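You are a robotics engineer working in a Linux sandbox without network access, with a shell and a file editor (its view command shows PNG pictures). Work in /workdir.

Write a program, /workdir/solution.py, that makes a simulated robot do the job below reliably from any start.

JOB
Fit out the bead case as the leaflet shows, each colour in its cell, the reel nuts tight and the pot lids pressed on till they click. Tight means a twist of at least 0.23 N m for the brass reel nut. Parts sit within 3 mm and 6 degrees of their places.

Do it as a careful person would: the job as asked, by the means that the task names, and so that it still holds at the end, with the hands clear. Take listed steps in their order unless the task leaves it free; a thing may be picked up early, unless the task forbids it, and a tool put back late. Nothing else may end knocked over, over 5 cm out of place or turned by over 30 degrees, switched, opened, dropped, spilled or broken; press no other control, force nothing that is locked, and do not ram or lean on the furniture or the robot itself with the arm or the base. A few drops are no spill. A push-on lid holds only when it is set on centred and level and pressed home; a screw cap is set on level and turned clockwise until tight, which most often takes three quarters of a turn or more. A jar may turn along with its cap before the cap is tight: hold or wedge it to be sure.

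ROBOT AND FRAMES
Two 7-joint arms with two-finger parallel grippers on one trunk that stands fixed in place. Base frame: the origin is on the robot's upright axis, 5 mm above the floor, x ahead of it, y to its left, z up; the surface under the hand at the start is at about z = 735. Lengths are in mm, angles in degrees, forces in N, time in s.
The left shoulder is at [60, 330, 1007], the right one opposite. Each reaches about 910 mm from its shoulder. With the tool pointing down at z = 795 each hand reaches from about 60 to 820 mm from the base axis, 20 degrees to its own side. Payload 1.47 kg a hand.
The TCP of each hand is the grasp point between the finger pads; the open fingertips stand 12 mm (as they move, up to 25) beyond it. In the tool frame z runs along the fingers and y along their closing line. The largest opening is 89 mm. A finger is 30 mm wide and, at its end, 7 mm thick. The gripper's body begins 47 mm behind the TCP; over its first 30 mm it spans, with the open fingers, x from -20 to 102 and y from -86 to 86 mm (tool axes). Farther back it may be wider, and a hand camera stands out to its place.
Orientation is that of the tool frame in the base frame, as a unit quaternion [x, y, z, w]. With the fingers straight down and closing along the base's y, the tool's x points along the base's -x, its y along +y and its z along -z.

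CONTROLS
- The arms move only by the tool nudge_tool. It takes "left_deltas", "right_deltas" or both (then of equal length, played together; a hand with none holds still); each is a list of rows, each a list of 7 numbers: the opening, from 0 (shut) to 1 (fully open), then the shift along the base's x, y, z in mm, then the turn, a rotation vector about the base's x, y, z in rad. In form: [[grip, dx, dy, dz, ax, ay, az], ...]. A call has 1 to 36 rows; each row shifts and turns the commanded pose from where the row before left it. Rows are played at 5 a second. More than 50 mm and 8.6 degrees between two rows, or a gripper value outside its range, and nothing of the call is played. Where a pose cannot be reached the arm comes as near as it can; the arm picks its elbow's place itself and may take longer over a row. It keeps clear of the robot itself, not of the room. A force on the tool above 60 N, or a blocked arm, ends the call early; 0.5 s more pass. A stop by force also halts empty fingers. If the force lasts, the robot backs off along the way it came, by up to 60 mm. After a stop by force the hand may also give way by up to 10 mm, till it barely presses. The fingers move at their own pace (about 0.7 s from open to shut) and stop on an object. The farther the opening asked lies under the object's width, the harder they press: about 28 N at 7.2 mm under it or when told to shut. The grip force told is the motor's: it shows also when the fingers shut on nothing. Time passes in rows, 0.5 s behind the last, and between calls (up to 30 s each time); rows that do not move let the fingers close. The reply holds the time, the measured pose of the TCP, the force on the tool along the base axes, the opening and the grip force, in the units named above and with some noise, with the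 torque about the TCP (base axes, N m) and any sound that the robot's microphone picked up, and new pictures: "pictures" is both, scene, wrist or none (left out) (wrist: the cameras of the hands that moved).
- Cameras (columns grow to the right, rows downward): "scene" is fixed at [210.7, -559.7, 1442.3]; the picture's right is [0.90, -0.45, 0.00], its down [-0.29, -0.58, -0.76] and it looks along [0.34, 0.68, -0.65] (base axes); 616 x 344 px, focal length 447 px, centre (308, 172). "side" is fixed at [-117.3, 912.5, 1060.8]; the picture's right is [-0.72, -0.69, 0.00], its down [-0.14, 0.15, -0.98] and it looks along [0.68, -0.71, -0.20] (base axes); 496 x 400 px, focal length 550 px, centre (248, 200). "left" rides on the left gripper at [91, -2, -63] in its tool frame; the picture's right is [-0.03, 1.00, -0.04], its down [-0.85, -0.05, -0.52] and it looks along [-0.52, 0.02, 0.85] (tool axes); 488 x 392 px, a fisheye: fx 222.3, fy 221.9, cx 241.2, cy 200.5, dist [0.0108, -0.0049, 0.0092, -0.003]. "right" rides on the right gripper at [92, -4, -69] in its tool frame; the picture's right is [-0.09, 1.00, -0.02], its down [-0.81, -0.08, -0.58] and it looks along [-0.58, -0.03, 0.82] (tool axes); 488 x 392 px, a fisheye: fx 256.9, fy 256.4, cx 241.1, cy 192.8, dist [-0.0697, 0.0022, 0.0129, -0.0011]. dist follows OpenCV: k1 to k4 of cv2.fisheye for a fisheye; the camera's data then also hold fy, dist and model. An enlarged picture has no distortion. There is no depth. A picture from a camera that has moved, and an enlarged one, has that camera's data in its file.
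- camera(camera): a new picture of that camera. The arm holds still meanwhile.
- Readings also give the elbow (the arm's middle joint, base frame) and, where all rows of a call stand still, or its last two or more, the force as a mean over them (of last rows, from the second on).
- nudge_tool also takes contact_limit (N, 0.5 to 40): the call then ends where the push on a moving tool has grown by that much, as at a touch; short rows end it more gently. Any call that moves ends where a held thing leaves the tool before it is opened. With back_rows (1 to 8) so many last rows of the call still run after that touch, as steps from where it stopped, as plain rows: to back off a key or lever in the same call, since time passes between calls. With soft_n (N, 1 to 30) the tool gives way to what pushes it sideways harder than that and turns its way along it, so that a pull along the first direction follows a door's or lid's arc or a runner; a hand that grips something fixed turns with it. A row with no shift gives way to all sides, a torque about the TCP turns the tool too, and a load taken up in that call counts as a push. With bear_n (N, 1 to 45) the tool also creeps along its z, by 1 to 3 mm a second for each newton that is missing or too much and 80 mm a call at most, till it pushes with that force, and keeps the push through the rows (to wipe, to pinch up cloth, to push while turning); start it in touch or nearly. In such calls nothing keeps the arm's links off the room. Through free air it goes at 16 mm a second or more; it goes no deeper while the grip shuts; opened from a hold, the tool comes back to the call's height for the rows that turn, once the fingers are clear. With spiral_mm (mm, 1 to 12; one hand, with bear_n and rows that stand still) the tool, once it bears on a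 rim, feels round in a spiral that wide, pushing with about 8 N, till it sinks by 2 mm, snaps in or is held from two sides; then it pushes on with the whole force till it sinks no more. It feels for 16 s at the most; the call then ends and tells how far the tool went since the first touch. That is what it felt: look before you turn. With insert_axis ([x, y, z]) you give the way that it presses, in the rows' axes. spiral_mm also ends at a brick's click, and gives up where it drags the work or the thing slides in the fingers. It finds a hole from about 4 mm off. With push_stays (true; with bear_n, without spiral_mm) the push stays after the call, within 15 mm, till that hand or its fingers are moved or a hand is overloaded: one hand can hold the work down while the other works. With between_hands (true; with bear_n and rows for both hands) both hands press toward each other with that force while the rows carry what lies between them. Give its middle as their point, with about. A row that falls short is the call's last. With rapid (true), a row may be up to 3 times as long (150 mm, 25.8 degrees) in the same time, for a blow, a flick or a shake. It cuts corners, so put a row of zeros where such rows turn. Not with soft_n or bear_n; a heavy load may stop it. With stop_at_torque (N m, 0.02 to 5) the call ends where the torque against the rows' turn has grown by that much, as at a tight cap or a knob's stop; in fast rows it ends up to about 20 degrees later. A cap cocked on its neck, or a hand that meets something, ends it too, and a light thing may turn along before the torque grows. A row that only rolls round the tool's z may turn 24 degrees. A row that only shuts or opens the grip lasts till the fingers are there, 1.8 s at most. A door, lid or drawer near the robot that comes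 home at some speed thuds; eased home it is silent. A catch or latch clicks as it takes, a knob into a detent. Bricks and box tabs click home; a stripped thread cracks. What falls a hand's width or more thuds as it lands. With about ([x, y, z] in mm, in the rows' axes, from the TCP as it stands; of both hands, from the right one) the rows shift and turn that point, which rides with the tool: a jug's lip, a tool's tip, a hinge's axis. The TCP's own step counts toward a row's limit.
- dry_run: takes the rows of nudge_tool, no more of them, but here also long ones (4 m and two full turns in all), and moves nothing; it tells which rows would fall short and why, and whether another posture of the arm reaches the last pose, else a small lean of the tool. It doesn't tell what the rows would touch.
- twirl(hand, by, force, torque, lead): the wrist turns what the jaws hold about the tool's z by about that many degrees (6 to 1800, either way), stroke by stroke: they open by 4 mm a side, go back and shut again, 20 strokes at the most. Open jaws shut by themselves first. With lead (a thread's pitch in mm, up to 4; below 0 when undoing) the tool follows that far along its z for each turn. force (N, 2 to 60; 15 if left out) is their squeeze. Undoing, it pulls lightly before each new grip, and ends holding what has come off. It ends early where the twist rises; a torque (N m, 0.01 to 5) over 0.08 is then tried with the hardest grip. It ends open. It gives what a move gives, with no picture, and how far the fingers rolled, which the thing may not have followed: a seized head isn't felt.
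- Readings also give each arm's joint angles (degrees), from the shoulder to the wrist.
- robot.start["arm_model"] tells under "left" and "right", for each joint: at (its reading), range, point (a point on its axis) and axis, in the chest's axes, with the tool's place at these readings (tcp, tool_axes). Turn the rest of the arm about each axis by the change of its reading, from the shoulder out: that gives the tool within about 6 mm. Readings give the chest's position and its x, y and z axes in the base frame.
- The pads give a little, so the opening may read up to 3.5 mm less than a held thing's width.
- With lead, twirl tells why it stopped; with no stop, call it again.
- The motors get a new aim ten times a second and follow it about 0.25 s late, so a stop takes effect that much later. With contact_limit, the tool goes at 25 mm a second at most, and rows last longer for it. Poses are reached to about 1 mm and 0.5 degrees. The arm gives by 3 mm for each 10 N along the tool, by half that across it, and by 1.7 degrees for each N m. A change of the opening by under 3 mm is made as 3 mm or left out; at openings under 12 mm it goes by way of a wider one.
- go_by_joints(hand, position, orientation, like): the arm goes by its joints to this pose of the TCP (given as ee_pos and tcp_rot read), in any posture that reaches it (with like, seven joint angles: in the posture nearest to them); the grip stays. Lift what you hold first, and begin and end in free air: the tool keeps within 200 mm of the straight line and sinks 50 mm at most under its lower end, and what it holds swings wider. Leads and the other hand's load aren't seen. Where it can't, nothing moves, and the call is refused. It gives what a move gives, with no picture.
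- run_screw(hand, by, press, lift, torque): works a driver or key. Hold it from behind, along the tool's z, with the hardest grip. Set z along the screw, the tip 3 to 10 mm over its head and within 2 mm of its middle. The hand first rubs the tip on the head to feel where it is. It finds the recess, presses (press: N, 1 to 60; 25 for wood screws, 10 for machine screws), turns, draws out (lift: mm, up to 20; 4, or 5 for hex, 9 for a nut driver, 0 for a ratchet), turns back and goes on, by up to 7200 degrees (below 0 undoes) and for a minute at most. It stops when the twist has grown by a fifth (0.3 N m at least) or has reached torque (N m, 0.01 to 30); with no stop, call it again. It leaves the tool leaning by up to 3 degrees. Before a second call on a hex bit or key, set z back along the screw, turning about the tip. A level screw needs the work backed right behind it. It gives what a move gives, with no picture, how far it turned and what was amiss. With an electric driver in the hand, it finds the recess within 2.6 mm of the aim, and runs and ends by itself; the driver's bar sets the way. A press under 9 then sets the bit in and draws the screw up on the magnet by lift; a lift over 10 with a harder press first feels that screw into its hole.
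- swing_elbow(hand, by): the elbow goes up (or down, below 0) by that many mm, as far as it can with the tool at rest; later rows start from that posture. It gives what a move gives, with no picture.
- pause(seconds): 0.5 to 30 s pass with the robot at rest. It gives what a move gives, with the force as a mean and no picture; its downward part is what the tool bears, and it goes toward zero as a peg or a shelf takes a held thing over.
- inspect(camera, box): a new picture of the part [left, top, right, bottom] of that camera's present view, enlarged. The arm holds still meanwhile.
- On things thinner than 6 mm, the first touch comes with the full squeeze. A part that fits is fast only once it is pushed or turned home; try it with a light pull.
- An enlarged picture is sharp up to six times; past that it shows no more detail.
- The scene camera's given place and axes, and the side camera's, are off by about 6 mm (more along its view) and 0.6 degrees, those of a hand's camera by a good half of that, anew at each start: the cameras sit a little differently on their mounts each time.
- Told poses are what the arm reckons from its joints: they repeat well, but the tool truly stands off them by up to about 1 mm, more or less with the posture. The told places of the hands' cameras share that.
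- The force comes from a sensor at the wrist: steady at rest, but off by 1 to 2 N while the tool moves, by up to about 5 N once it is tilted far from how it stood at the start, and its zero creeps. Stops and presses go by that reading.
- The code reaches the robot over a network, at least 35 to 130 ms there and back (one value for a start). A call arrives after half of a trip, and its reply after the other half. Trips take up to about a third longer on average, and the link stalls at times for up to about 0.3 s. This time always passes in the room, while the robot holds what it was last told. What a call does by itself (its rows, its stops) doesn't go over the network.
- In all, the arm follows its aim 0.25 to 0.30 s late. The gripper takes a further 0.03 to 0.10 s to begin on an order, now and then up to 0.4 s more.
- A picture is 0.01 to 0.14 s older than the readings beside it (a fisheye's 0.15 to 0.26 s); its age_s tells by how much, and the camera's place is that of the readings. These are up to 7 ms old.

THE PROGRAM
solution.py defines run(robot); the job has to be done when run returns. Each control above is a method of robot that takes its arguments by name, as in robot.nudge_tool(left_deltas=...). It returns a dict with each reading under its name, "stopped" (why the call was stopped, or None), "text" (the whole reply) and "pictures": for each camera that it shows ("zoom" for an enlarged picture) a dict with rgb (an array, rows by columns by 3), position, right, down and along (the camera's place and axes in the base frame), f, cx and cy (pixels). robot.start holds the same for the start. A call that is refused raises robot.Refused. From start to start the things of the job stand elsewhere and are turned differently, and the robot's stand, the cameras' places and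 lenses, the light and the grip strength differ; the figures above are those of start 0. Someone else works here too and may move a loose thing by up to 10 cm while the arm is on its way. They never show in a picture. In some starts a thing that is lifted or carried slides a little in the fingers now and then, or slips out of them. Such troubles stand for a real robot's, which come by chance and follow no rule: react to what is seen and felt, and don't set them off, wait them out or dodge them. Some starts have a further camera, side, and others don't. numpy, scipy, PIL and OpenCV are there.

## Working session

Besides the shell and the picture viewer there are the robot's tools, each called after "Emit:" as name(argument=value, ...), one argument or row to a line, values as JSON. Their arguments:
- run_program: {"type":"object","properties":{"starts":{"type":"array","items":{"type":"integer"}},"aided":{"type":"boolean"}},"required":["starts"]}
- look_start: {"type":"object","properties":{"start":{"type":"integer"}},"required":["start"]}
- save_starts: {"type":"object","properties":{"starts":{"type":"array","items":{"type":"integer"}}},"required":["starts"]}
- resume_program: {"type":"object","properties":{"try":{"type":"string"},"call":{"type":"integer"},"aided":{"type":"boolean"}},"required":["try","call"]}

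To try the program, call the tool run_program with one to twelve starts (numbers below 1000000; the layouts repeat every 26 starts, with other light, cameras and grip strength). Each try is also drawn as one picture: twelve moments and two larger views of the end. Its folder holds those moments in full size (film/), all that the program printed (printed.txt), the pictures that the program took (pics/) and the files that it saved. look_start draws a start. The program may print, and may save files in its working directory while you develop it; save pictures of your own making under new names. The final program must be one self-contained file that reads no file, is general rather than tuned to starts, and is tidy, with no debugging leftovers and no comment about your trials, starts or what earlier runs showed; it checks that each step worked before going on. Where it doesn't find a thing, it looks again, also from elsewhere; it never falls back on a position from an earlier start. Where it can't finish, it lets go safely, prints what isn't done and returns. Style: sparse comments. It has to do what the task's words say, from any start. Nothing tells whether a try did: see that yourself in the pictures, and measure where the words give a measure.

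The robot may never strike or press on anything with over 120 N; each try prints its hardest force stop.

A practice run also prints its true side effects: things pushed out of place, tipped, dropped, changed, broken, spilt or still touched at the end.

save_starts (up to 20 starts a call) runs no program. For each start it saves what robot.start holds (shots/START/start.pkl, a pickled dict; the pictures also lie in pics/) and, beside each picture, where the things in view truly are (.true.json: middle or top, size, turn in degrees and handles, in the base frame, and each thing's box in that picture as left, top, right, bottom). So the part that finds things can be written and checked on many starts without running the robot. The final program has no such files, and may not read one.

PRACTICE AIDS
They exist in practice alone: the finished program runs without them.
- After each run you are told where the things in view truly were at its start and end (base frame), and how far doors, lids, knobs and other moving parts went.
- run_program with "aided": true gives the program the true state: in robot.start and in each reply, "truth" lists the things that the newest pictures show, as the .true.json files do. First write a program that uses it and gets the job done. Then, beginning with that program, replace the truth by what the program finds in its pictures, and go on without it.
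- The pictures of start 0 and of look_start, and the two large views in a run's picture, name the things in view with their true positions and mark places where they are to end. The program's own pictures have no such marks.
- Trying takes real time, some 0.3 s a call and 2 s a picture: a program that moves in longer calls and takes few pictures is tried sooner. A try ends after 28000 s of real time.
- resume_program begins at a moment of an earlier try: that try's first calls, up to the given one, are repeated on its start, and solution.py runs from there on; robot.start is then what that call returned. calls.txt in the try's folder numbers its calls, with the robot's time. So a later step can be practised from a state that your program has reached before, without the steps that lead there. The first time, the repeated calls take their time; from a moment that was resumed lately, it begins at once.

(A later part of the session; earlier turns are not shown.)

```bash
cd /workdir && cat src/h_job.py
```

```text
ENTRY = {'long divider': RIM, 'short divider': RIM, 'reel': POST_TIP, 'nut': POST_TIP + 8,
         'pot': FLOOR + HEIGHT['pot'] - 20, 'lid': FLOOR + HEIGHT['pot']}
HOVER, TRAVEL, CARRY = 100, 175, 88
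SEATED, TIGHT = 0.14, 0.3
VANTAGES = [0, 0, 0], [30, 50, -20], [-30, -50, -20]
MEETING = np.array([430., 0, 1010])
SEARCH = np.vstack([0 * UP, circle(6), 1.9 * circle(10)])


class Job:
    def __init__(self, robot):
        self.robot, self.hands = robot, [Hand(robot, 'left'), Hand(robot, 'right')]
        self.bench = self.planner = self.steps = None
        self.surveys = 0

    def travel(self, hand, pos, axes):
        """Takes hand over everything to a pose, or as near over it as it reaches."""
        for other in self.hands:
            if other is not hand:
                self.park(other)
        floor = self.bench.level + (CARRY - hand.axes[2] @ hand.hold[0] if hand.load else TRAVEL) if self.bench else 0
        if norm(flat(pos - hand.pos)) < 50:
            floor = min(floor, max(pos[2], hand.pos[2]))
        via = [hand.within_reach(np.array([*p[:2], floor]), a) for p, a in (hand.aim, (pos, axes)) if p[2] < floor - 5]
        hand.go(*hand.within_reach(pos, axes), via=via)

    def rise(self, hand):
        if hand.pos[2] < 1000:
            hand.shift(hand.within_reach(np.array([*hand.pos[:2], 1000]), hand.axes)[0] - hand.pos, 40)

    def park(self, hand):
        if not hand.parked:
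            self.rise(hand)
            hand.park()

    def look_over_table(self):
        """Pictures of the whole table, from other places each time."""
        views, elsewhere = [], VANTAGES[self.surveys % len(VANTAGES)]
        self.surveys += 1
        for hand in self.hands:
            for x, y, lean in ((340, 480, 16), (340, 290, 16), (340, 100, 16), (560, 100, 28), (560, 290, 28), (560, 480, 28)):
                self.travel(hand, np.array([x, y * hand.side, 1100.]) + elsewhere, tool(0, lean))
                for aside in (-20, 20):
                    rays = np.c_[np.tan(np.radians([[8, aside], [-42, aside], [-17, aside - 25], [-17, aside + 25]])), [1] * 4]
                    views.append(hand.look(hand.pos + (hand.lens_pos + 300 * rays) @ hand.axes.T))
        return views

    def look_at(self, hand, part, margin):
        rim = self.bench.outline(part)
        return hand.look(np.vstack([points + margin * out for out in circle(8)
                                    for points in (rim, rim + part.pos - self.bench.top(part))]))

    def circle_case(self, hand):
        views, case = [], self.bench.case
        for height, twists in ((290, (-120, 0, 120)), (180, (120, 0, -120))):
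            for twist in twists:
                self.travel(hand, case.pos + height * UP, tool(bearing(case.pos - hand.shoulder) + twist))
                views.append(self.look_at(hand, case, 25))
        return views

    def feel_level(self, hand):
        """The table's height by a touch of the shut fingers on a bare spot near the case."""
        bench = self.bench
        probe = Part('nut', bench.case.pos)
        places = self.planner.resting_places(hand, probe, 0, hand)
        if not places:
            raise Lost('there is no bare spot on the table')
        _, there, heading = min(places, key=lambda place: place[0] + norm(place[1].pos - probe.pos) / 10)
        hand.jaw = 0
        self.travel(hand, there.pos + (fingertip(0) + 14) * UP, tool(heading))
        if hand.feel(hand.pos - 25 * UP, 0.8, 2):
            raise Lost('the table is not where the pictures show it')
        height = hand.pos[2] - fingertip(0)
        hand.shift(40 * UP, 15)
        return height

    def get_bearings(self):
        for hand in self.hands:
            self.park(hand)
        overview = self.look_over_table()
        self.bench = bench = Bench(overview)
        self.planner = Planner(bench, self.hands)
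        views = overview + [view for hand in self.hands[::-1] for view in self.circle_case(hand)]
        bench.calibrate(views, self.hands)
        points = triangulate(overview)
        bench.leaflet = Leaflet(overview, points, bench.level)
        if bench.leaflet.colours is None:
            raise Lost('the plan on the leaflet is not to be seen')
        bench.clutter = spot_clutter(overview, TABLE_MIDDLE + bench.level * UP, TABLE_HALF)
        bench.calibrate(views, self.hands, [self.feel_level(hand) for hand in self.hands])
        bench.take_stock(overview)
        bench.note_strange(points)
        self.steps = list_steps(bench.leaflet)

    def grip(self, hand, part, lean, heading, gap=PICK_GAP):
        """Looks at part from two heights and shuts the fingers on it."""
        bench, width = self.bench, self.bench.scale * part.size[1]
        hand.jaw = width + PICK_GAP + 10
        pos, axes = self.planner.grasp(part, heading, lean, hand.side)
        self.travel(hand, pos + HOVER * UP, axes)
        views = [self.look_at(hand, part, 20)]
        turn = 2 * (not part.round)
        if not bench.refine(part, views, [2, 2, 0.1, 0, 0, turn], (4, 2.5, 1.5, 1)):
            raise Lost(f'the {part.kind} is not where it was')
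        hand.jaw = width + gap
        pos, axes = self.planner.grasp(part, heading, lean, hand.side)
        tips = pos + corners([-15, 15], [-width / 2, width / 2], [fingertip(width)]) @ axes.T
        above = (bench.outline(part)[:, 2].max() + 7 - tips[:, 2].min()) * UP
        hand.go(pos + above, axes, via=[(pos + above + 30 * UP, axes)])
        views.append(self.look_at(hand, part, 12))
        if not bench.refine(copy(part), views[1:], [1, 1, 1, 0, 0, turn]) or not bench.refine(part, views, [2, 2, 0.6, 0, 0, turn]):
            raise Lost(f'the {part.kind} is not where it was')
        pos, axes = self.planner.grasp(part, heading, lean, hand.side)
        hand.ease(pos + above - 5 * UP, axes)
        if part.size[2] == THICKNESS:
            hand.feel(pos - (4 + width / 2 * abs(part.axes[2, 1])) * UP, 0.7, 2)
            hand.let_up()
            hand.shift((fingertip(width) - fingertip(hand.opening) + 0.5) * UP, 2)
        elif not hand.lower(pos[2], 2):
            raise Blocked(part)
        hand.jaws(max(width - 9, 0))
        if abs(hand.opening - width) > 3:
            raise Blocked(part)

    def pick(self, hand, part, lean, heading):
        self.grip(hand, part, lean, heading)
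        self.bench.remove(part)
        hand.load, hand.load_width, start = part, hand.opening, hand.pos
        up = (UP if isinstance(part, Fallen) else part.axes[:, 2]) @ hand.axes
        hand.hold = (part.pos - hand.pos) @ hand.axes * [1, 0, 1], tool(0, np.degrees(np.arctan2(up[0], -up[2]))).T
        hand.play([(3 * UP, STILL[1])] * 2 + [STILL] * 2)
        if hand.force[2] < -2.2:
            hand.shift(start - hand.aim[0], 3)
            self.let_go(hand)
            raise Lost(f'the {part.kind} does not come up freely')
        hand.shift(30 * UP, 10)

    def see_load(self, hand, view):
        """Measures how the load sits in the fingers."""
        part, (pos, axes, _) = hand.load, view.tool
        part.pos, part.axes = pos + axes @ hand.hold[0], axes @ hand.hold[1]
        expected, refine = part.pos, self.bench.refine
        if part.kind in HALF_LENGTH:
            steady = refine(part, [view], [5, 0.5, 0.1, 0, 0, 0], (8, 4, 2, 1)) and norm(part.pos - expected) < 3.2
        else:
            slid = [there for there, leeway in ((copy(part), [6, 0.5, 0.1]), (copy(part), [0.1, 0.5, 6]))
                    if refine(there, [view], leeway + [0, 0, 0], (8, 6, 4, 2, 1))]
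            steady = refine(part, [view], [2, 0.5, 0.1, 0, 0, 0]) or slid or part.kind == 'pot'
            part.pos = max([part, *slid], key=lambda there: there.share + 0.15 * (there is part)).pos
        if not steady:
            raise Trouble(f'the {part.kind} has shifted in the fingers')
        hand.hold = (part.pos - pos) @ axes, axes.T @ part.axes

    def holding_at(self, hand, there, heading):
        """The tool's pose that holds its load where there stands."""
        if there.kind in HALF_LENGTH:
            heading += wrap(bearing(there.axes[:, 0]) - heading, 180)
        axes = rz(heading) @ hand.hold[1].T
        return there.pos - axes @ hand.hold[0], axes

    def let_go(self, hand):
        hand.let_up()
        part, hand.load = hand.load, None
        part.pos, part.axes = hand.pos + hand.axes @ hand.hold[0], hand.axes @ hand.hold[1]
        self.withdraw(hand)
        return part

    def withdraw(self, hand):
        hand.let_up()
        if hand.jaw < hand.opening - 2:
            hand.jaws(max(hand.opening + RELEASE_GAP, 13))
        hand.shift(35 * UP, 9)

    def set_down(self, hand, taker):
        for _, there, heading in self.planner.resting_places(hand, hand.load, hand.lean(), taker):
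            pos, axes = self.holding_at(hand, there, heading)
            self.travel(hand, pos + CARRY * UP, axes)
            hand.go(pos + 60 * UP, axes)
            if hand.feel(pos + 8 * UP, 5):
                hand.feel(pos - 8 * UP, 1, 2)
                part = self.let_go(hand)
                self.bench.loose.append(moved(part, [*part.pos[:2], self.bench.level], bearing(part.axes[:, 0])))
                return
            hand.shift(30 * UP, 10)
        raise Trouble(f'there is no free place for the {hand.load.kind}')

    def hold_out(self, giver):
        """Holds a fallen part with its top toward the other hand; gives level axes whose x points that way."""
        fallen, toward = giver.load, rz(-90 * giver.side)
        backward = fallen.round or giver.axes[:, 0] @ fallen.axes[:, 0] < 0
        axes = rz(90 * (fallen.kind in HALF_LENGTH) + 180 * backward) @ giver.hold[1].T
        twist = giver.twist(MEETING, attitude(toward @ axes)[0])
        toward = rz(np.clip(twist, -115, 115) - twist) @ toward
        lying = toward @ spin([0, -90 * fallen.round, 0])
        self.rise(giver)
        giver.go(MEETING - lying @ (self.bench.scale * fallen.size[2] / 2 * UP + axes @ giver.hold[0]), toward @ axes)
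        giver.point(lying @ axes[:, 2])
        return toward

    def hand_over(self, giver, taker):
        """Sets a fallen part right: the taker reaches in level, takes it by its top and turns it upright."""
        fallen, scale, toward = giver.load, self.bench.scale, self.hold_out(giver)
        standing = toward @ spin([0, 90, 0]) @ rz(90 * giver.side * (fallen.kind not in ROLLING))
        part, ahead = moved(fallen, 0 * UP), toward[:, 0]
        width, (grip, upright) = scale * part.size[1], self.planner.grasp(part, 0, 0)
        grip += 3 * (part.kind == 'nut') * UP
        pos, axes = MEETING + standing @ (grip - scale * part.size[2] / 2 * UP), standing @ upright
        taker.jaw = width + 24
        taker.go(pos + 280 * ahead, spin(-90 * toward[:, 1]) @ axes)
        taker.point(-ahead)
        for distance, pace in ((60, 35), (28, 10)):
            taker.play([(STILL[0], turn_between(taker.axes, axes))])
            taker.shift(pos + distance * ahead - taker.pos, pace)
        if not taker.feel(pos) and norm(taker.pos - pos) > 4:
            taker.shift(150 * ahead, 30)
            raise Trouble(f'the {part.kind} is in the way of the other hand')
        taker.jaws(max(width - 9, 0))
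        if not width - 2.5 < taker.opening < width + 10:
            taker.jaws(width + 24)
            taker.shift(150 * ahead, 30)
            raise Trouble(f'the other hand has missed the {part.kind}')
        giver.load = None
        giver.jaws(giver.opening + 16)
        giver.shift(-45 * giver.axes[:, 2], 9)
        taker.load, taker.load_width, taker.hold = part, min(taker.opening, width), (-grip @ upright, upright.T)
        taker.shift(200 * ahead, 35)
        for hand in self.hands:
            hand.point(-UP)

    def look_with_load(self, hand, there, margin):
        load = moved(hand.load, hand.pos + hand.axes @ hand.hold[0], attitude(hand.axes)[0])
        rim = self.bench.outline(load)
        rim = rim[(rim - hand.pos) @ hand.axes[:, 0] > -30]
        around = self.bench.outline(there)[::3]
        return hand.look(np.vstack([rim + 6 * out for out in circle(8)] + [around + margin * out for out in circle(8)]))

    def line_up(self, hand, step):
        """Brings the load just over its place; gives the tool's pose for having it home."""
        bench, part = self.bench, hand.load
        lean = min(LEANS, key=lambda a: abs(a - hand.lean()))
        for _ in range(3):
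            cost, heading = self.planner.ways_in(part, step).get((hand, lean), (np.inf, 0))
            if cost == np.inf:
                raise Trouble(f'the {hand.name} hand can no longer reach the place')
            goal = self.planner.goal(part, step)
            if part.kind == 'nut':
                heading = bearing(goal.pos - hand.shoulder) + 130
            pos, axes = self.holding_at(hand, goal, heading)
            self.travel(hand, pos + (CARRY + 15 - bench.scale * step.seat[2]) * UP, axes)
            views = [self.look_with_load(hand, goal, 110 if part.kind in RADIUS else 75)]
            self.see_load(hand, views[0])
            bench.find_case(views)
            if norm(self.planner.goal(part, step).pos - goal.pos) < 12:
                break
        pos, axes = self.holding_at(hand, self.aim_for(part, step), heading)
        above = (bench.scale * (ENTRY[part.kind] - step.seat[2]) + 8) * UP
        hand.go(pos + above, axes, via=[(pos + above + 25 * UP, axes)])
        views.append(self.look_with_load(hand, goal, 60))
        self.see_load(hand, views[1])
        if not bench.refine(copy(bench.case), views[1:], [1, 1, 1, 0, 0, 0.3]):
            raise Trouble('the case has moved')
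        bench.find_case(views)
        return self.holding_at(hand, self.aim_for(part, step), heading)

    def aim_for(self, part, step):
        goal = self.planner.goal(part, step)
        if part.kind == 'lid':
            goal.pos[:2] = self.bench.fitted_at('pot', goal.pos).pos[:2]
        return goal

    def put_in(self, hand, step):
        """Lowers the load into its place; where it is held up, it tries the spots round about."""
        kind, scale = step.kind, self.bench.scale
        home, axes = self.line_up(hand, step)
        height = scale * (ENTRY[kind] - step.seat[2]) + 2
        deepest = self.planner.drop(kind, attitude(axes)[1])
        enough = {'reel': height - 14, 'lid': 3}.get(kind, 9)
        if kind == 'nut':
            height = scale * (POST_TIP - step.seat[2]) + 2
            deepest, enough = height - NUT_SINK - 5, height - NUT_SINK + 0.5
        hand.snapped = False
        for offset in SEARCH * (1 if kind == 'nut' else 1.4):
            hand.ease(home + offset @ rz(attitude(axes)[0]).T + height * UP, axes)
            hand.lower(home[2] + deepest, 3 if kind in ('nut', 'lid') else 6)
            if hand.pos[2] < home[2] + enough:
                break
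            hand.let_up()
            height = hand.pos[2] - home[2] + 1
            hand.shift(5 * UP, 5)
        else:
            hand.shift(45 * UP, 8)
            raise Trouble(f'the {kind} does not go in')
        if kind in HALF_LENGTH:
            self.bench.case.pos += 0.8 * flat(hand.pos - home)
        if kind == 'nut':
            hand.roll(-270, 23, -THREAD_PITCH)
        step.part, step.hand = self.let_go(hand), hand

    def rest_on(self, hand, point, axes, force):
        """Sets the shut fingers on a point and bears down."""
        pos, hand.jaw = touching(point, axes), 0
        hand.go(pos + 8 * UP, axes, via=[(pos + 25 * UP, axes)])
        hand.ease(pos + 3 * UP, axes)
        if hand.shift(-12 * UP, 1, contact_limit=2):
            raise Trouble('the fingers found nothing to press on')
        hand.bear(force)

    def pressing_axes(self, hand, point, heading):
        return next((axes for axes in [tool(heading)] + [tool(bearing(point - hand.shoulder), lean) for lean in LEANS]
                     if hand.slack(point + 50 * UP, axes) > 0), tool(heading))

    def press_on(self, hand, point, force):
        self.rest_on(hand, point, self.pressing_axes(hand, point, attitude(hand.axes)[0]), force)
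        self.withdraw(hand)

    def drag(self, part):
        """Draws a part into the open under the shut fingertips."""
        top, hand = self.bench.top(part), self.nearest_hand(part)
        axes, by = self.pressing_axes(hand, top, bearing(top - hand.shoulder)), self.planner.way_out(hand, part)
        top[2], hand.jaw = self.bench.outline(part)[:, 2].max(), 0
        self.travel(hand, touching(top, axes) + CARRY * UP, axes)
        if hand.feel(touching(top, axes) + 5 * UP, 5) and not hand.shift((part.pos[2] - top[2] - 6) * UP, 1, contact_limit=2):
            hand.shift(by, 3, bear_n=3)
        self.withdraw(hand)

    def nearest_hand(self, part):
        return max(self.hands, key=lambda hand: hand.slack(part.pos, tool(0)))

    def off_seat(self, step, least_share=0):
        """Looks at a part that has been let go in its place; gives how far it is from sitting right."""
        bench, hand, part = self.bench, step.hand, step.part
        goal = self.planner.goal(part, step)
        heading = bearing(goal.pos - hand.shoulder) if hand.parked else attitude(hand.axes)[0]
        if part.kind in HALF_LENGTH:
            heading = min(bearing(goal.axes[:, 0]) + [-90, 90], key=lambda a: abs(hand.twist(goal.pos, a)))
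        hand.jaw = 70
        self.travel(hand, np.array([*goal.pos[:2], bench.level + 125]), tool(heading))
        views = [self.look_at(hand, goal, 60)]
        bench.find_case(views)
        goal = self.planner.goal(part, step)
        leeway = {'reel': [0.5, 0.5, 3, 0, 0, 0], 'nut': [0.3, 0.3, 3, 0, 0, 0], 'pot': [2, 2, 0, 0, 0, 0],
                  'lid': [2, 2, 0.5, 2, 2, 0]}.get(part.kind, [0.3, 0.3, 3, 0, 2, 0])
        tries = [moved(goal, goal.pos + rise * UP, bearing(goal.axes[:, 0]))
                 for rise in range(0, {'reel': 45, 'nut': 10, 'pot': 1, 'lid': 1}.get(part.kind, 30), 4)]
        tries = [there for there in tries if bench.refine(there, views, leeway) and there.share >= least_share]
        if not tries:
            raise Lost(f'the {part.kind} is not in its place')
        step.part = max(tries, key=lambda there: there.share - norm(there.pos - goal.pos) / 100)
        return norm(bench.outline(step.part) - bench.outline(goal), axis=1).max()

    def make_fast(self, step):
        """Sees to it that a part sits right, and screws or presses it home."""
        bench, off = self.bench, self.off_seat(step)
        if step.kind == 'nut' and not step.fast:
            self.screw_down(step)
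            step.fast, off = True, self.off_seat(step)
        elif step.kind == 'lid' and not step.fast:
            self.press_on(step.hand, bench.top(step.part), 52)
            if not step.hand.snapped:
                raise Misfit('the lid has not clicked')
            step.fast, off = True, self.off_seat(step)
        elif step.kind in HALF_LENGTH and off > 2.2:
            self.press_on(step.hand, bench.top(step.part), 15)
            off = self.off_seat(step)
        if off > {'pot': 2.3, 'lid': 1.6}.get(step.kind, np.inf):
            self.centre(step)
            off = self.off_seat(step)
        if off > 2.8:
            raise Misfit(f'the {step.kind} does not sit in its place')

    def centre(self, step):
        """Shifts a pot, with or without its lid, to the middle of its cell."""
        (cost, heading), (hand, lean) = min(((way, how) for how, way in self.planner.ways_in(step.part, step).items()),
                                            key=lambda pair: pair[0][0] + 5 * pair[1][0].parked)
        if cost < np.inf:
            self.grip(hand, step.part, lean, heading, RELEASE_GAP + 2)
            pos, axes = hand.pos + flat(self.planner.goal(step.part, step).pos - step.part.pos), hand.axes
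            hand.shift(4 * UP, 2)
            hand.ease(pos + 1.5 * UP, axes)
            hand.lower(pos[2], 2)
            self.withdraw(hand)
            step.hand = hand

    def screw_down(self, step):
        """One hand holds the case while the other turns the nut, stroke by stroke, till it is tight."""
        braces = self.planner.braces(step.part)
        if not braces:
            raise Trouble('no hand can hold the case')
        hand, holder, point, axes = braces[min(8 * step.failures, len(braces) - 1)]
        step.hand, outward = hand, bearing(step.part.pos - hand.shoulder)
        self.grip(hand, step.part, 0, outward + 135)
        holder.jaw, pos = 0, touching(point, axes)
        holder.go(pos + 45 * UP, axes, via=[(pos + 80 * UP - 100 * axes[:, 2], axes)])
        try:
            self.rest_on(holder, point, axes, 12)
            self.turn_nut(hand, holder, self.planner.grasp(self.planner.goal(step.part, step), 0, 0)[0][2])
        finally:
            self.withdraw(hand)
            self.withdraw(holder)
            holder.go(pos + 80 * UP - 100 * axes[:, 2], axes)

    def turn_nut(self, hand, holder, lowest):
        start, axes, width, turned, seated = hand.pos, hand.axes, hand.opening, 0, False
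        for _ in range(16):
            hand.shift(-3 * hand.give(), 3)
            if seated and self.tighten(hand):
                return
            stroke = 140 + hand.twist(hand.pos, attitude(hand.axes)[0])
            pace = 23 if hand.pos[2] > lowest + 2 else 14
            seated = not hand.roll(-stroke, pace, -THREAD_PITCH * stroke / 360, stop_at_torque=SEATED)
            stroke = 135 - hand.twist(hand.pos, attitude(hand.axes)[0])
            turned += stroke
            hand.let_up()
            hand.jaws(width + 11)
            hand.aim = hand.pos, hand.axes
            hand.roll(stroke, 23)
            hand.go(np.array([*start[:2], max(start[2] - THREAD_PITCH * turned / 360, lowest) + 0.5]), tool(attitude(axes)[0]))
            if seated:
                holder.bear(12)
            hand.jaws(0 if seated else width - 9)
            if abs(hand.opening - width) > 3:
                raise Lost('the nut is not on its post')
        raise Trouble('the nut does not come tight')

    def tighten(self, hand):
        """Turns on till the wrist feels the twist; where the pads slip short of it, a brisk turn gives them more bite."""
        twists, most = [0, 0], 0
        while len(twists) < 22 and most < TIGHT:
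            hand.roll(-2, 3)
            twists.append(hand.torque[2])
            most = max(most, np.mean(twists[-3:]))
        if SEATED < most < TIGHT:
            hand.roll(-119, 24, stop_at_torque=float(max(TIGHT - twists[-1], 0.1)))
        return most > SEATED

    def do_step(self):
        step = self.steps[0]
        for _ in range(3):
            if step.part is None:
                part = self.planner.part_for(self.steps)
                fallen = isinstance(part, Fallen)
                hand, lean, heading, taker = (self.planner.rescue if fallen else self.planner.plan)(part, step)
                step.tried.append((hand, lean))
                self.pick(hand, part, lean, heading)
                step.taken, step.hand = moved(part, part.pos), hand
                if fallen:
                    self.hand_over(hand, taker)
                    hand, taker = taker, taker if part.kind in RADIUS else None
                self.set_down(hand, taker) if taker else self.put_in(hand, step)
        if step.part is None:
            raise Trouble('the part does not get within reach')
        self.make_fast(step)
        self.bench.settle(step.part)
        self.steps.pop(0)

    def free_hands(self):
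        for hand in self.hands:
            if hand.axes[2, 2] > -0.5:
                hand.shift(-100 * flat(hand.axes[:, 2]), 25)
                hand.point(-UP)
        for hand in self.hands:
            if hand.load:
                self.set_down(hand, hand)
            elif not hand.parked:
                self.withdraw(hand)
            self.park(hand)

    def study(self, guess):
        """Looks at a stray part from both its ends; gives it as it truly lies, or None if it isn't there."""
        bench, hand, views = self.bench, self.nearest_hand(guess), []
        hand.jaw = 75
        for twist in sorted(np.clip(hand.twist(guess.pos, bearing(guess.axes[:, 0]) + turn), -140, 140) for turn in (0, 180)):
            self.travel(hand, bench.top(guess) + 120 * UP, tool(bearing(guess.pos - hand.shoulder) + twist))
            views.append(self.look_at(hand, guess, 20))
        if not bench.refine(guess, views, guess.leeway(), MIDDLING):
            return None
        if isinstance(guess, Fallen) and not guess.round:
            turned = copy(guess)
            turned.axes = guess.axes @ rz(180)
            guess = max(guess, turned, key=lambda part: bench.variation(part, views))
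            bench.refine(guess, views, guess.leeway(), MIDDLING)
        return guess

    def seek(self, step, views):
        """Looks for a missing part: first in its own place, then wherever it may have fallen."""
        placed, step.part = step.part, step.part or step.taken
        with suppress(Lost):
            if step.part:
                self.off_seat(step, 0 if placed else SURE[step.kind])
                return
        step.part = placed
        area, seat = (TABLE_MIDDLE, TABLE_HALF), self.bench.in_case(step.seat)
        if step.taken and step.failures % 3:
            area = (step.taken.pos + seat) / 2, abs(step.taken.pos - seat)[:2] / 2 + 200
        step.stray = next(filter(None, map(self.study, self.bench.strays(step.kind, step.hue, views, *area)[:3])), None)
        if step.stray:
            self.bench.loose.append(step.stray)
            step.part, step.fast = None, False

    def recover(self, trouble):
        """Gets ready for another try: frees the hands and looks at what may have changed."""
        self.free_hands()
        if not self.steps:
            return
        bench, step = self.bench, self.steps[0]
        step.failures += 1
        if isinstance(trouble, Blocked) and trouble.part.size[1] > THICKNESS and not bench.over_case(trouble.part.pos):
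            self.drag(trouble.part)
        if isinstance(trouble, Lost):
            views = self.look_over_table()
            bench.find_case(views)
            bench.take_stock(views)
            if sum(part.kind == step.kind for part in bench.loose) == sum(other.kind == step.kind for other in self.steps):
                step.part, step.fast = None, False
            else:
                self.seek(step, views)
        elif isinstance(trouble, Misfit) and not step.fast:
            bench.loose.append(step.part)
            step.part = None

    def persist(self, action, tries):
        trouble = None
        for _ in range(tries):
            try:
                if trouble:
                    self.recover(trouble)
                action()
                return True
            except (Trouble, self.robot.Refused) as error:
                trouble = error
                print('Setback:', error)
        return False

    def work(self):
        if self.steps or self.persist(self.get_bearings, 3):
            while self.steps and self.persist(self.do_step, 8):
                pass
        self.persist(self.free_hands, 2)
        if self.steps is None:
            print('Nothing is done: the case or its leaflet was not found.')
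        elif self.steps:
            print('Not done:', ', '.join(step.name for step in self.steps))
        else:
            print('The bead case is fitted out.')


def run(robot):
    Job(robot).work()
```

```bash
cd /workdir && cat src/f_bench.py src/g_plan.py
```

```text
COUNT = {'long divider': 1, 'short divider': 3, 'reel': 2, 'nut': 2, 'pot': 6, 'lid': 6}
ENOUGH = {'case': 0.3, 'long divider': 0.4, 'short divider': 0.4, 'reel': 0.33, 'nut': 0.25, 'pot': 0.19, 'lid': 0.4}
SURE = {'long divider': 0.45, 'short divider': 0.6, 'reel': 0.43, 'nut': 0.4, 'pot': 0.19, 'lid': 0.55}
NEAR, MIDDLING, FAR = (5, 3, 1.5, 1), (8, 5, 3, 1.5, 1), (16, 12, 8, 5, 3, 1.5, 1)
TABLE_MIDDLE, TABLE_HALF = np.array([580., 0, 0]), (380, 700)


class Bench:
    """What is known of the things on the table."""

    def __init__(self, views):
        rim, score, yaw = spot_case(views, TABLE_MIDDLE + 775 * UP, TABLE_HALF)
        if score < 0.5:
            raise Lost('the case is not to be seen')
        self.case, self.scale = Part('case', rim - RIM * UP, yaw), 1.02
        self.leaflet, self.loose, self.fitted = None, [], []
        self.level, self.clutter, self.strange = self.case.pos[2], np.zeros((0, 3)), np.zeros((0, 3))

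    def in_case(self, point):
        return self.case.pos + self.scale * np.asarray(point) @ self.case.axes.T

    def over_case(self, points, margin=0):
        return (abs((points - self.case.pos) @ self.case.axes)[..., :2] < self.scale * CASE_HALF + margin).all(-1)

    def top(self, part):
        return part.pos + self.scale * part.size[2] * part.axes[:, 2]

    def outline(self, part):
        if part.round:
            points = RADIUS[part.kind] * circle(32)
        elif part.kind != 'case':
            points = corners(np.linspace(-0.5, 0.5, 31), [-0.5, 0.5], [0]) * part.size
        else:
            square = circle(120) / abs(circle(120)).max(1)[:, None]
            points = np.vstack([square * [*CASE_HALF, 0], square * [*CASE_HALF - WALL, 0],
                                np.c_[CELLS[::4], [POST_TIP - RIM] * 2]])
        return self.top(part) + self.scale * points @ part.axes.T

    def beside(self, part, points):
        """Which points are clear of the part and of its shadow."""
        apart = cKDTree(flat(self.outline(part))).query(flat(points))[0] > 12
        return apart & (abs(flat(points - part.pos) @ part.axes)[:, :2] > 0.4 * part.size[:2]).any(1)

    def refine(self, part, views, leeway, reaches=(3, 1.5, 1)):
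        """Moves part to where the views show it, given its leeway along and about its own axes; False if not seen."""
        top, axes = self.top(part), part.axes

        def place(x):
            turned = self.scale * axes @ spin(x[3:])
            return top + axes @ x[:3] - part.size[2] * turned[:, 2], turned
        x, part.share = fit(views, part.edges, place, np.maximum(leeway, 1e-3), reaches, part.roughness())
        if part.share >= ENOUGH[part.kind]:
            part.pos, part.axes = place(x)[0], axes @ spin(x[3:])
        return part.share >= ENOUGH[part.kind]

    def calibrate(self, all_views, hands, levels=None):
        """Fits the case, its scale and the cameras' seats; levels are the table's heights as the hands felt them."""
        views = [view for view in all_views if seen(view, self.outline(self.case)).mean() > 0.3]
        pos, axes, scale = self.case.pos, self.case.axes, self.scale
        if levels:
            pos[2] = np.mean(levels)

        def place(x):
            for view in all_views:
                k = hands.index(view.hand)
                view.correct(view.hand.mount + x[5:].reshape(-1, 6)[k])
                view.pos[2] += pos[2] - levels[k] if levels else 0
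            return pos + x[:3], rz(x[3]) @ axes * (scale + x[4])
        x, share = fit(views, case_edges, place, [10, 10, 1e-3 if levels else 10, 3, 0.05] + [3, 3, 4, 0.5, 0.5, 0.5] * 2,
                       (4, 3, 2, 1, 1) if levels else (20, 16, 12, 10, 8, 6, 5, 4, 3, 2, 1))
        if share < 0.45:
            raise Lost('the pictures of the case do not agree')
        self.case.pos, self.case.axes, self.scale = place(x)[0], rz(x[3]) @ axes, scale + x[4]
        self.level = self.case.pos[2]
        around = self.in_case(np.vstack([radius * circle(40) for radius in (150, 170, 190)]))
        for hand, change in zip(hands, x[5:].reshape(-1, 6)):
            table = np.vstack([v.sample(v.project(around))[seen(v, around)] for v in views if v.hand is hand])
            table = table[table.min(1) > 0.6 * np.percentile(table.min(1), 80)]
            hand.mount, hand.tint = hand.mount + change, np.median(table / table.mean(1)[:, None], axis=0)
        if self.post_score(views, -1) > self.post_score(views, 1):
            self.case.axes = rz(180) @ self.case.axes

    def post_score(self, views, end):
        threads, score = self.in_case(corners([end * CELLS[0, 0]], CELLS[::4, 1], range(42, 54, 2))), 0
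        for view in views:
            aside = np.cross(UP, threads - view.pos)
            middle, left, right = (view.sample(view.project(threads + k * aside / norm(aside, axis=1)[:, None]))[:, 2]
                                   for k in (0, -6, 6))
            score += (np.maximum(middle - np.maximum(left, right), 0) * seen(view, threads)).sum()
        return score

    def find_case(self, views):
        """Follows the case, which may have been dragged a little or moved altogether."""
        last, last_yaw = self.case.pos, bearing(self.case.axes[:, 0])

        def fitted(pos, yaw, leeway, reaches):
            case = Part('case', [*pos[:2], self.level], yaw)
            self.refine(case, views, [leeway, leeway, 0.5, 0, 0, leeway / 2], reaches)
            return case

        def merit(case):
            return case.share - min(norm(case.pos - last) / 60, 0.2)
        best = max(fitted(last, last_yaw, 2, NEAR), fitted(last, last_yaw, 6, FAR), key=merit)
        if best.share < 0.36 or len(views) > 2:
            rim, _, yaw = spot_case(views, self.top(self.case), 280)
            best = max(best, fitted(rim, last_yaw + wrap(yaw - last_yaw, 180), 10, FAR), key=merit)
        best = max(best, *(fitted(best.pos + best.axes @ out, bearing(best.axes[:, 0]), 2, NEAR)
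                           for out in self.scale * WALL * circle(4)), key=merit)
        if best.share < ENOUGH['case']:
            raise Lost('the case is not where it was')
        self.case = best

    def showing(self, part, views):
        return [view for view in views if seen(view, self.outline(part)).mean() > (0.99 if part.round else 0.5)]

    def sightings(self, kind, views, count):
        """Round parts of this kind that the views show upright on the table, the surest first."""
        found = []
        for foot, score, colour in spot_round(kind, views, TABLE_MIDDLE + self.level * UP, TABLE_HALF, self.scale, count + 6):
            part = Part(kind, foot, 0, colour)
            clear = self.showing(part, views)
            if score < 0.5 or not clear or self.leaflet.covers(foot) or self.over_case(foot):
                continue
            if self.refine(part, clear, [3, 3, 0.3, 0, 0, 0], (3, 2, 1.5)):
                found.append((score * self.belongs(part, clear), part))
        return [part for score, part in sorted(found, key=lambda f: -f[0] - f[1].share / 2) if score > 0.5][:count]

    def belongs(self, part, views):
        return on_own_table(part.pos, views) if part.kind == 'nut' and not self.over_case(part.pos) else 1

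    def take_stock(self, views):
        middle = TABLE_MIDDLE + self.level * UP
        wanted = {kind: count - sum(part.kind == kind for part in self.fitted) for kind, count in COUNT.items()}
        self.loose = [part for kind in RADIUS if wanted[kind] for part in self.sightings(kind, views, wanted[kind])]
        kinds = [kind for kind in HALF_LENGTH for _ in range(wanted[kind])]
        if kinds:
            spots = spot_dividers(kinds, views, middle + 3 * UP, TABLE_HALF, self.scale, range(0, 180, 2),
                                  lambda points: self.leaflet.covers(points) | self.over_case(points))
            for kind, (foot, score, yaw) in zip(kinds, spots):
                part = Part(kind, foot, yaw)
                if score > 0.5 and self.refine(part, self.showing(part, views), [3, 2, 3, 0, 0, 1], (3, 2, 1.5, 1)):
                    self.loose.append(part)
        self.clutter = spot_clutter(views, middle, TABLE_HALF)

    def guesses(self, kind, hue, views, middle, half, barred):
        """Spots where such a part seems to rest on the level of middle: (score, the ways that it may lie there)."""
        if kind in HALF_LENGTH:
            for foot, score, yaw in spot_dividers([kind], views, middle, half, self.scale, range(0, 180, 2), barred):
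                yield score, [Part(kind, foot, yaw).tilted([0, pitch, 0]) for pitch in (-8, 0, 8)]
        else:
            for shape in (Part, Fallen)[:1 + (kind == 'lid')]:
                for foot, score, colour in spot_round(kind, views, middle, half, self.scale, COUNT[kind] + 2, shape is Fallen):
                    yield score, [shape(kind, foot, 0, colour).tilted(tilt) for tilt in [0 * UP, *40 * circle(8)]]
        if kind != 'lid':
            size, hue = self.scale * Fallen(kind, middle).size, BRASS_HUE if kind == 'nut' else hue
            for foot, score, yaw, colour in spot_lying(size, hue, views, middle, half, barred):
                yield score, [Fallen(kind, foot, yaw + turn, colour) for turn in range(0, 180, 20 if kind in ROLLING else 180)]

    def strays(self, kind, hue, views, middle, half):
        """Where a missing part may lie, on the table or on other things and on any face; the likeliest first."""
        others = [part for part in self.loose + self.contents() if part.kind == kind or {kind, part.kind} <= {*HALF_LENGTH}]
        known = cKDTree(flat(np.vstack([0 * UP, *(part.pos if part.round else self.outline(part) for part in others)])))
        found = []

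        def barred(points):
            return self.leaflet.covers(points) | (known.query(flat(points))[0] < RADIUS.get(kind, 5))
        for rise in self.scale * np.array([0, FLOOR, 20, RIM, FLOOR + HEIGHT['pot']]):
            for score, ways in self.guesses(kind, hue, views, flat(middle) + (self.level + rise) * UP, half, barred):
                foot = ways[0].pos
                clear = sorted(self.showing(ways[0], views), key=lambda view: norm(view.pos - foot))[:4]
                if score > 0.35 and clear and not (kind in RADIUS and barred(foot)) and self.belongs(ways[0], clear) > 0.5:
                    found += [(score / 2 + part.share, part) for part in ways if self.refine(part, clear, part.leeway(), MIDDLING)]
        parts = [part for _, part in sorted(found, key=lambda f: -f[0]) if part.pos[2] > self.level - 4]
        return [part for i, part in enumerate(parts) if all(norm(flat(part.pos - other.pos)) > 25 for other in parts[:i])]

    def variation(self, part, views):
        view = max(views, key=lambda view: (view.pos - part.pos) @ part.axes[:, 0])
        colours = view.sample(view.project(part.pos + self.scale * part.marks() @ part.axes.T))
        return norm(colours.std(0)) / (colours.mean() + 1)

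    def note_strange(self, points):
        """Keeps those points as obstacles that stand high and belong to nothing known."""
        points = points[(points[:, 2] > self.level + 25) & ~self.leaflet.covers(points) & ~self.over_case(points, 15)]
        known = cKDTree(np.vstack([self.outline(part) for part in [self.case, *self.loose]])[:, :2])
        points = points[known.query(points[:, :2])[0] > 30]
        self.strange = points[cKDTree(points).query(points, 4)[0][:, -1] < 15]

    def remove(self, part):
        self.loose.remove(part)
        if part.round:
            self.clutter = self.clutter[norm(flat(self.clutter - part.pos), axis=1) >
                                        RADIUS[part.kind] + 8 + 0.4 * HEIGHT[part.kind]]

    def settle(self, part):
        part.seat = (part.pos - self.case.pos) @ self.case.axes / self.scale, self.case.axes.T @ part.axes
        self.fitted.append(part)

    def contents(self):
        for part in self.fitted:
            part.pos, part.axes = self.in_case(part.seat[0]), self.case.axes @ part.seat[1]
        return self.fitted

    def fitted_at(self, kind, pos):
        return min((part for part in self.contents() if part.kind == kind), key=lambda part: norm(part.pos - pos))

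    def obstacles(self, but=None):
        parts = [part for part in [self.case, *self.loose, *self.contents()] if part is not but]
        return np.vstack([self.leaflet.points() - 15 * self.leaflet.axes[:, 0], *map(self.outline, parts)])

    def free_places(self, part):
        """Where part could stand on the table, the roomiest first: (part there, its distance from all else)."""
        ground = level(np.array([520., 0, self.level]), (240, 500), 10)
        taken = cKDTree(flat(np.vstack([self.clutter, self.obstacles(part)])))
        room = taken.query(flat(ground))[0] * ~self.over_case(ground) * ~self.leaflet.covers(ground)
        places = [moved(part, ground[at], yaw) for at, gap in peaks(room, 150, 3) if gap > 30
                  for yaw in range(0, 180, 180 if part.kind in RADIUS else 20)]
        places = [(there, taken.query(flat(self.outline(there)))[0].min()) for there in places]
        return sorted((place for place in places if place[1] > 14), key=lambda place: -place[1])


GRIP_DEPTH = {'long divider': (14, 19), 'short divider': (14, 19), 'reel': (11, 14), 'nut': (8.5, 9.5),
              'pot': (18, 21), 'lid': (8.8, 8.8)}
FALLEN_GRIP = {'reel': (-12, 30), 'nut': (-16, 18), 'pot': (-11, 30), 'lid': (0, 8.8)}
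LEANS = (0, 10, 20, 30, 38, 46)
MOST_LEAN = {'reel': 20, 'nut': 0, 'pot': 20, 'lid': 10}
PICK_GAP, RELEASE_GAP = 13, 6


class Step:
    """One part's place in the case."""

    def __init__(self, name, kind, seat, yaw=0, hue=None):
        self.name, self.kind, self.seat, self.yaw, self.hue = name, kind, np.array(seat, float), yaw, hue
        self.taken = self.part = self.stray = self.hand = None
        self.fast, self.tried, self.failures = False, [], 0


def list_steps(leaflet):
    hues, pot_cells = hsv(leaflet.colours)[0], (1, 2, 3, 5, 6, 7)
    cells = [f'{row} cell {column}' for row in ('back', 'front') for column in (4, 3, 2, 1)]
    return ([Step('long divider', 'long divider', [0, 0, FLOOR])] +
            [Step(f'short divider {k + 2}', 'short divider', [k * PITCH, 0, FLOOR], 90) for k in (-1, 0, 1)] +
            [Step(f'reel in {cells[i]}', 'reel', [*CELLS[i], FLOOR], hue=hues[i]) for i in (0, 4)] +
            [Step(f'nut in {cells[i]}', 'nut', [*CELLS[i], FLOOR + HEIGHT['reel']]) for i in (0, 4)] +
            [Step(f'pot in {cells[i]}', 'pot', [*CELLS[i], FLOOR], hue=hues[i]) for i in pot_cells] +
            [Step(f'lid in {cells[i]}', 'lid', [*CELLS[i], FLOOR + HEIGHT['pot'] - LID_SINK]) for i in pot_cells])


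def moved(part, pos, yaw=0):
    return Part(part.kind, pos, yaw, part.colour)


def cheapest(options, part):
    cost, *way = min(options, key=lambda option: option[0])
    if cost == np.inf:
        raise Blocked(part)
    return way


class Planner:
    """Chooses parts, hands and the ways to hold them."""

    def __init__(self, bench, hands):
        self.bench, self.hands = bench, hands

    def part_for(self, steps):
        """The loose part that suits the first of the steps still to do."""
        if steps[0].stray in self.bench.loose:
            return steps[0].stray
        parts = [part for part in self.bench.loose if part.kind == steps[0].kind]
        steps = steps[:1] + [step for step in steps[1:] if step.kind == steps[0].kind and step.hue is not None]
        cost = np.array([[norm(part.pos - self.bench.in_case(step.seat)) / 100 if step.hue is None else
                          min(abs(wrap(hsv(part.colour)[0] - step.hue)), 40) for part in parts] for step in steps])
        for i, j in zip(*linear_sum_assignment(cost ** 2)):
            if i == 0 and cost[i, j] < 35:
                return parts[j]
        raise Lost(f'no {steps[0].kind} for this place is to be seen')

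    def goal(self, part, step):
        return moved(part, self.bench.in_case(step.seat), bearing(self.bench.case.axes[:, 0]) + step.yaw)

    def depth(self, kind, lean):
        """How far the fingers' lowest corner reaches under the part's top."""
        wanted, most = self.bench.scale * np.array(GRIP_DEPTH[kind])
        return min(wanted + 15 * np.sin(np.radians(lean)), most)

    def grasp(self, part, heading, lean, side=0):
        """The tool's pose for holding part; a fallen one is held so that its top stays free for the other hand."""
        yaw = bearing(part.axes[:, 0])
        turn = heading - yaw - (0 if part.round else wrap(heading - yaw, 180))
        axes, tip = tool(turn, lean), fingertip(self.bench.scale * part.size[1])
        if isinstance(part, Fallen):
            frame, (along, depth) = rz(yaw), FALLEN_GRIP.get(part.kind, (35 * side, THICKNESS))
        else:
            frame, depth = part.axes, self.depth(part.kind, lean)
            along = {'long divider': -26 - lean, 'short divider': -28}.get(part.kind, 0) * np.cos(np.radians(turn))
        pos = -axes @ [-0.27 * lean, 0, tip]
        pos[2] = -depth - axes[2] @ [-15, 0, tip]
        return self.bench.top(part) + along * part.axes[:, 0] + frame @ pos, frame @ axes

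    def best_heading(self, hand, part, lean, gap, but):
        """The cost and heading of the best way for hand to hold part where it stands."""
        bench, best = self.bench, (np.inf, 0)
        hard, soft = (points[norm(flat(points - part.pos), axis=1) < reach] for points, reach in (
            (bench.obstacles(but), 260), (np.vstack([bench.strange, bench.clutter + 12 * UP]), 130)))
        soft = soft[bench.beside(part, soft)]
        opening = max(bench.scale * part.size[1] + gap, 13)
        for heading in bearing(part.axes[:, 0]) + np.arange(0, 360, 15 if part.round else 180):
            pos, axes = self.grasp(part, heading, lean, hand.side)
            twist, strain = abs(hand.twist(pos, heading)), -min(hand.slack(pos, axes), hand.slack(pos + 45 * UP, axes), 0)
            if twist < 145 - abs(attitude(axes)[1]) and strain < STRETCH and axes[2, 2] < -0.66 and axes[2, 0] > -0.35:
                room, doubtful = (clearance(pos, axes, opening, points) for points in (hard, soft))
                if room > 1:
                    cramp = 0.3 * max(10 - room, 0) ** 2 + 0.2 * max(10 - doubtful, 0) ** 2 - min(room, 25) / 10
                    best = min(best, (cramp + strain + twist / 40 + lean / 4, heading))
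        return best

    def ways_in(self, part, step):
        """The cost and heading for each hand and lean that could put part in its place."""
        goal, ways = self.goal(part, step), {}
        for hand in self.hands:
            for lean in LEANS:
                if lean <= MOST_LEAN.get(part.kind, 90):
                    there = moved(goal, goal.pos + self.drop(part.kind, lean) * UP, bearing(goal.axes[:, 0]))
                    ways[hand, lean] = self.best_heading(hand, there, lean, RELEASE_GAP, part)
        return ways

    def drop(self, kind, lean):
        """A reel is let go on its post while the fingers are still over the dividers."""
        return (kind == 'reel') * (self.bench.scale * (RIM - FLOOR - HEIGHT['reel']) + self.depth(kind, lean) + 3)

    def resting_places(self, hand, part, lean, taker):
        """Free places where hand could set part down within the taker's reach: (cost, part there, heading)."""
        places = []
        for there, room in self.bench.free_places(part):
            grip = self.bench.top(there) + 60 * UP
            outward = tool(bearing(grip - hand.shoulder), lean)
            if len(places) < 5 and taker.slack(grip, tool(0)) > 5 and hand.slack(grip, outward) > 0:
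                cost, heading = self.best_heading(hand, there, lean, PICK_GAP, part)
                if cost < np.inf:
                    places.append((cost + max(45 - room, 0) / 2, there, heading))
        return sorted(places, key=lambda place: place[0])

    def plan(self, part, step):
        """The hand, lean and heading to pick part with, and the hand to leave it for if it can't be put in at once."""
        ways_in, options = self.ways_in(part, step), [(np.inf,)]
        picks = {(hand, lean): self.best_heading(hand, part, lean, PICK_GAP, part) for hand in self.hands for lean in LEANS}
        picks = {way: (cost + 2 * way[0].parked + 15 * max(step.tried.count(way) - 1, 0), heading)
                 for way, (cost, heading) in picks.items()}
        options += [(cost + ways_in[way][0], *way, heading, None) for way, (cost, heading) in picks.items() if way in ways_in]
        for (hand, lean), (cost, heading) in picks.items():
            for taker in self.hands:
                total = cost + ways_in[taker, 0][0] + 25
                if total < min(option[0] for option in options):
                    options += [(total + place[0], hand, lean, heading, taker)
                                for place in self.resting_places(hand, part, lean, taker)[:1]]
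        return cheapest(options, part)

    def rescue(self, part, step):
        """The hand, lean and heading to pick a fallen part with, and the hand that takes it over."""
        ways_in, options = self.ways_in(part, step), []
        for hand, taker in (self.hands, self.hands[::-1]):
            for lean in LEANS[:5 if part.round else 3]:
                cost, heading = self.best_heading(hand, part, lean, PICK_GAP, part)
                cost += lean + min(ways_in[taker, 0][0], 60) + 15 * step.tried.count((hand, lean))
                options.append((cost, hand, lean, heading, taker))
        return cheapest(options, part)

    def way_out(self, hand, part):
        """The shift that best takes part clear of its neighbours and into reach."""
        outline, clutter = flat(self.bench.outline(part)), flat(self.bench.clutter)
        others = cKDTree(np.vstack([flat(self.bench.obstacles(part)), clutter[self.bench.beside(part, clutter)]]))
        return max(45 * circle(24), key=lambda by: min(hand.slack(part.pos + by, tool(0)), 0) + sum(
            np.sqrt(np.minimum(others.query(outline + share * by)[0], 35)).mean() for share in (0.3, 0.6, 1)) * 10)

    def braces(self, nut):
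        """Ways to screw a nut down, the best first: (turning hand, holding hand, point on the rim, its tool's axes)."""
        bench, ways = self.bench, []
        grip, obstacles = self.grasp(nut, 0, 0)[0], bench.obstacles(bench.case)
        obstacles = np.vstack([obstacles[~bench.over_case(obstacles)], bench.strange])
        sweep = grip + np.vstack([radius * circle(36) + z * UP for radius, z in (
            (45, 0), (80, 35), (116, 45), (116, 90), (116, 130), (80, 190), (80, 250), (0, 0), (60, 90))])
        (x, y), along = CASE_HALF - WALL / 2, np.linspace(-1, 0, 4)
        rim = bench.in_case(np.vstack([corners(along * x, [-y, y], [RIM]), [-x, 0, RIM]]))
        for turner, holder in (self.hands, self.hands[::-1]):
            if turner.slack(grip + 30 * UP, tool(0)) > -STRETCH:
                arm = cKDTree(np.linspace(grip + 260 * UP, turner.shoulder + 150 * UP, 20))
                for k, twist, lean in corners(range(len(rim)), range(-90, 91, 30), (35, 45, 55)):
                    point = rim[int(k)]
                    axes = tool(bearing(point - holder.shoulder) + twist, lean)
                    pos = touching(point, axes)
                    apart = arm.query(np.linspace(pos - 247 * axes[:, 2], holder.shoulder + 150 * UP, 10))[0].min()
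                    room = min(clearance(pos, axes, 0, sweep), 5 * clearance(pos, axes, 0, obstacles))
                    if room > 15 and 0 < holder.slack(pos + 60 * UP, axes) < 450:
                        cost = (max(60 - room, 0) + max(330 - apart, 0) / 3 + lean / 2 + abs(twist) / 6 +
                                max(holder.slack(pos, axes) - 350, 0) / 5)
                        ways.append((cost, turner, holder, point, axes))
        return [way[1:] for way in sorted(ways, key=lambda way: way[0])]
```

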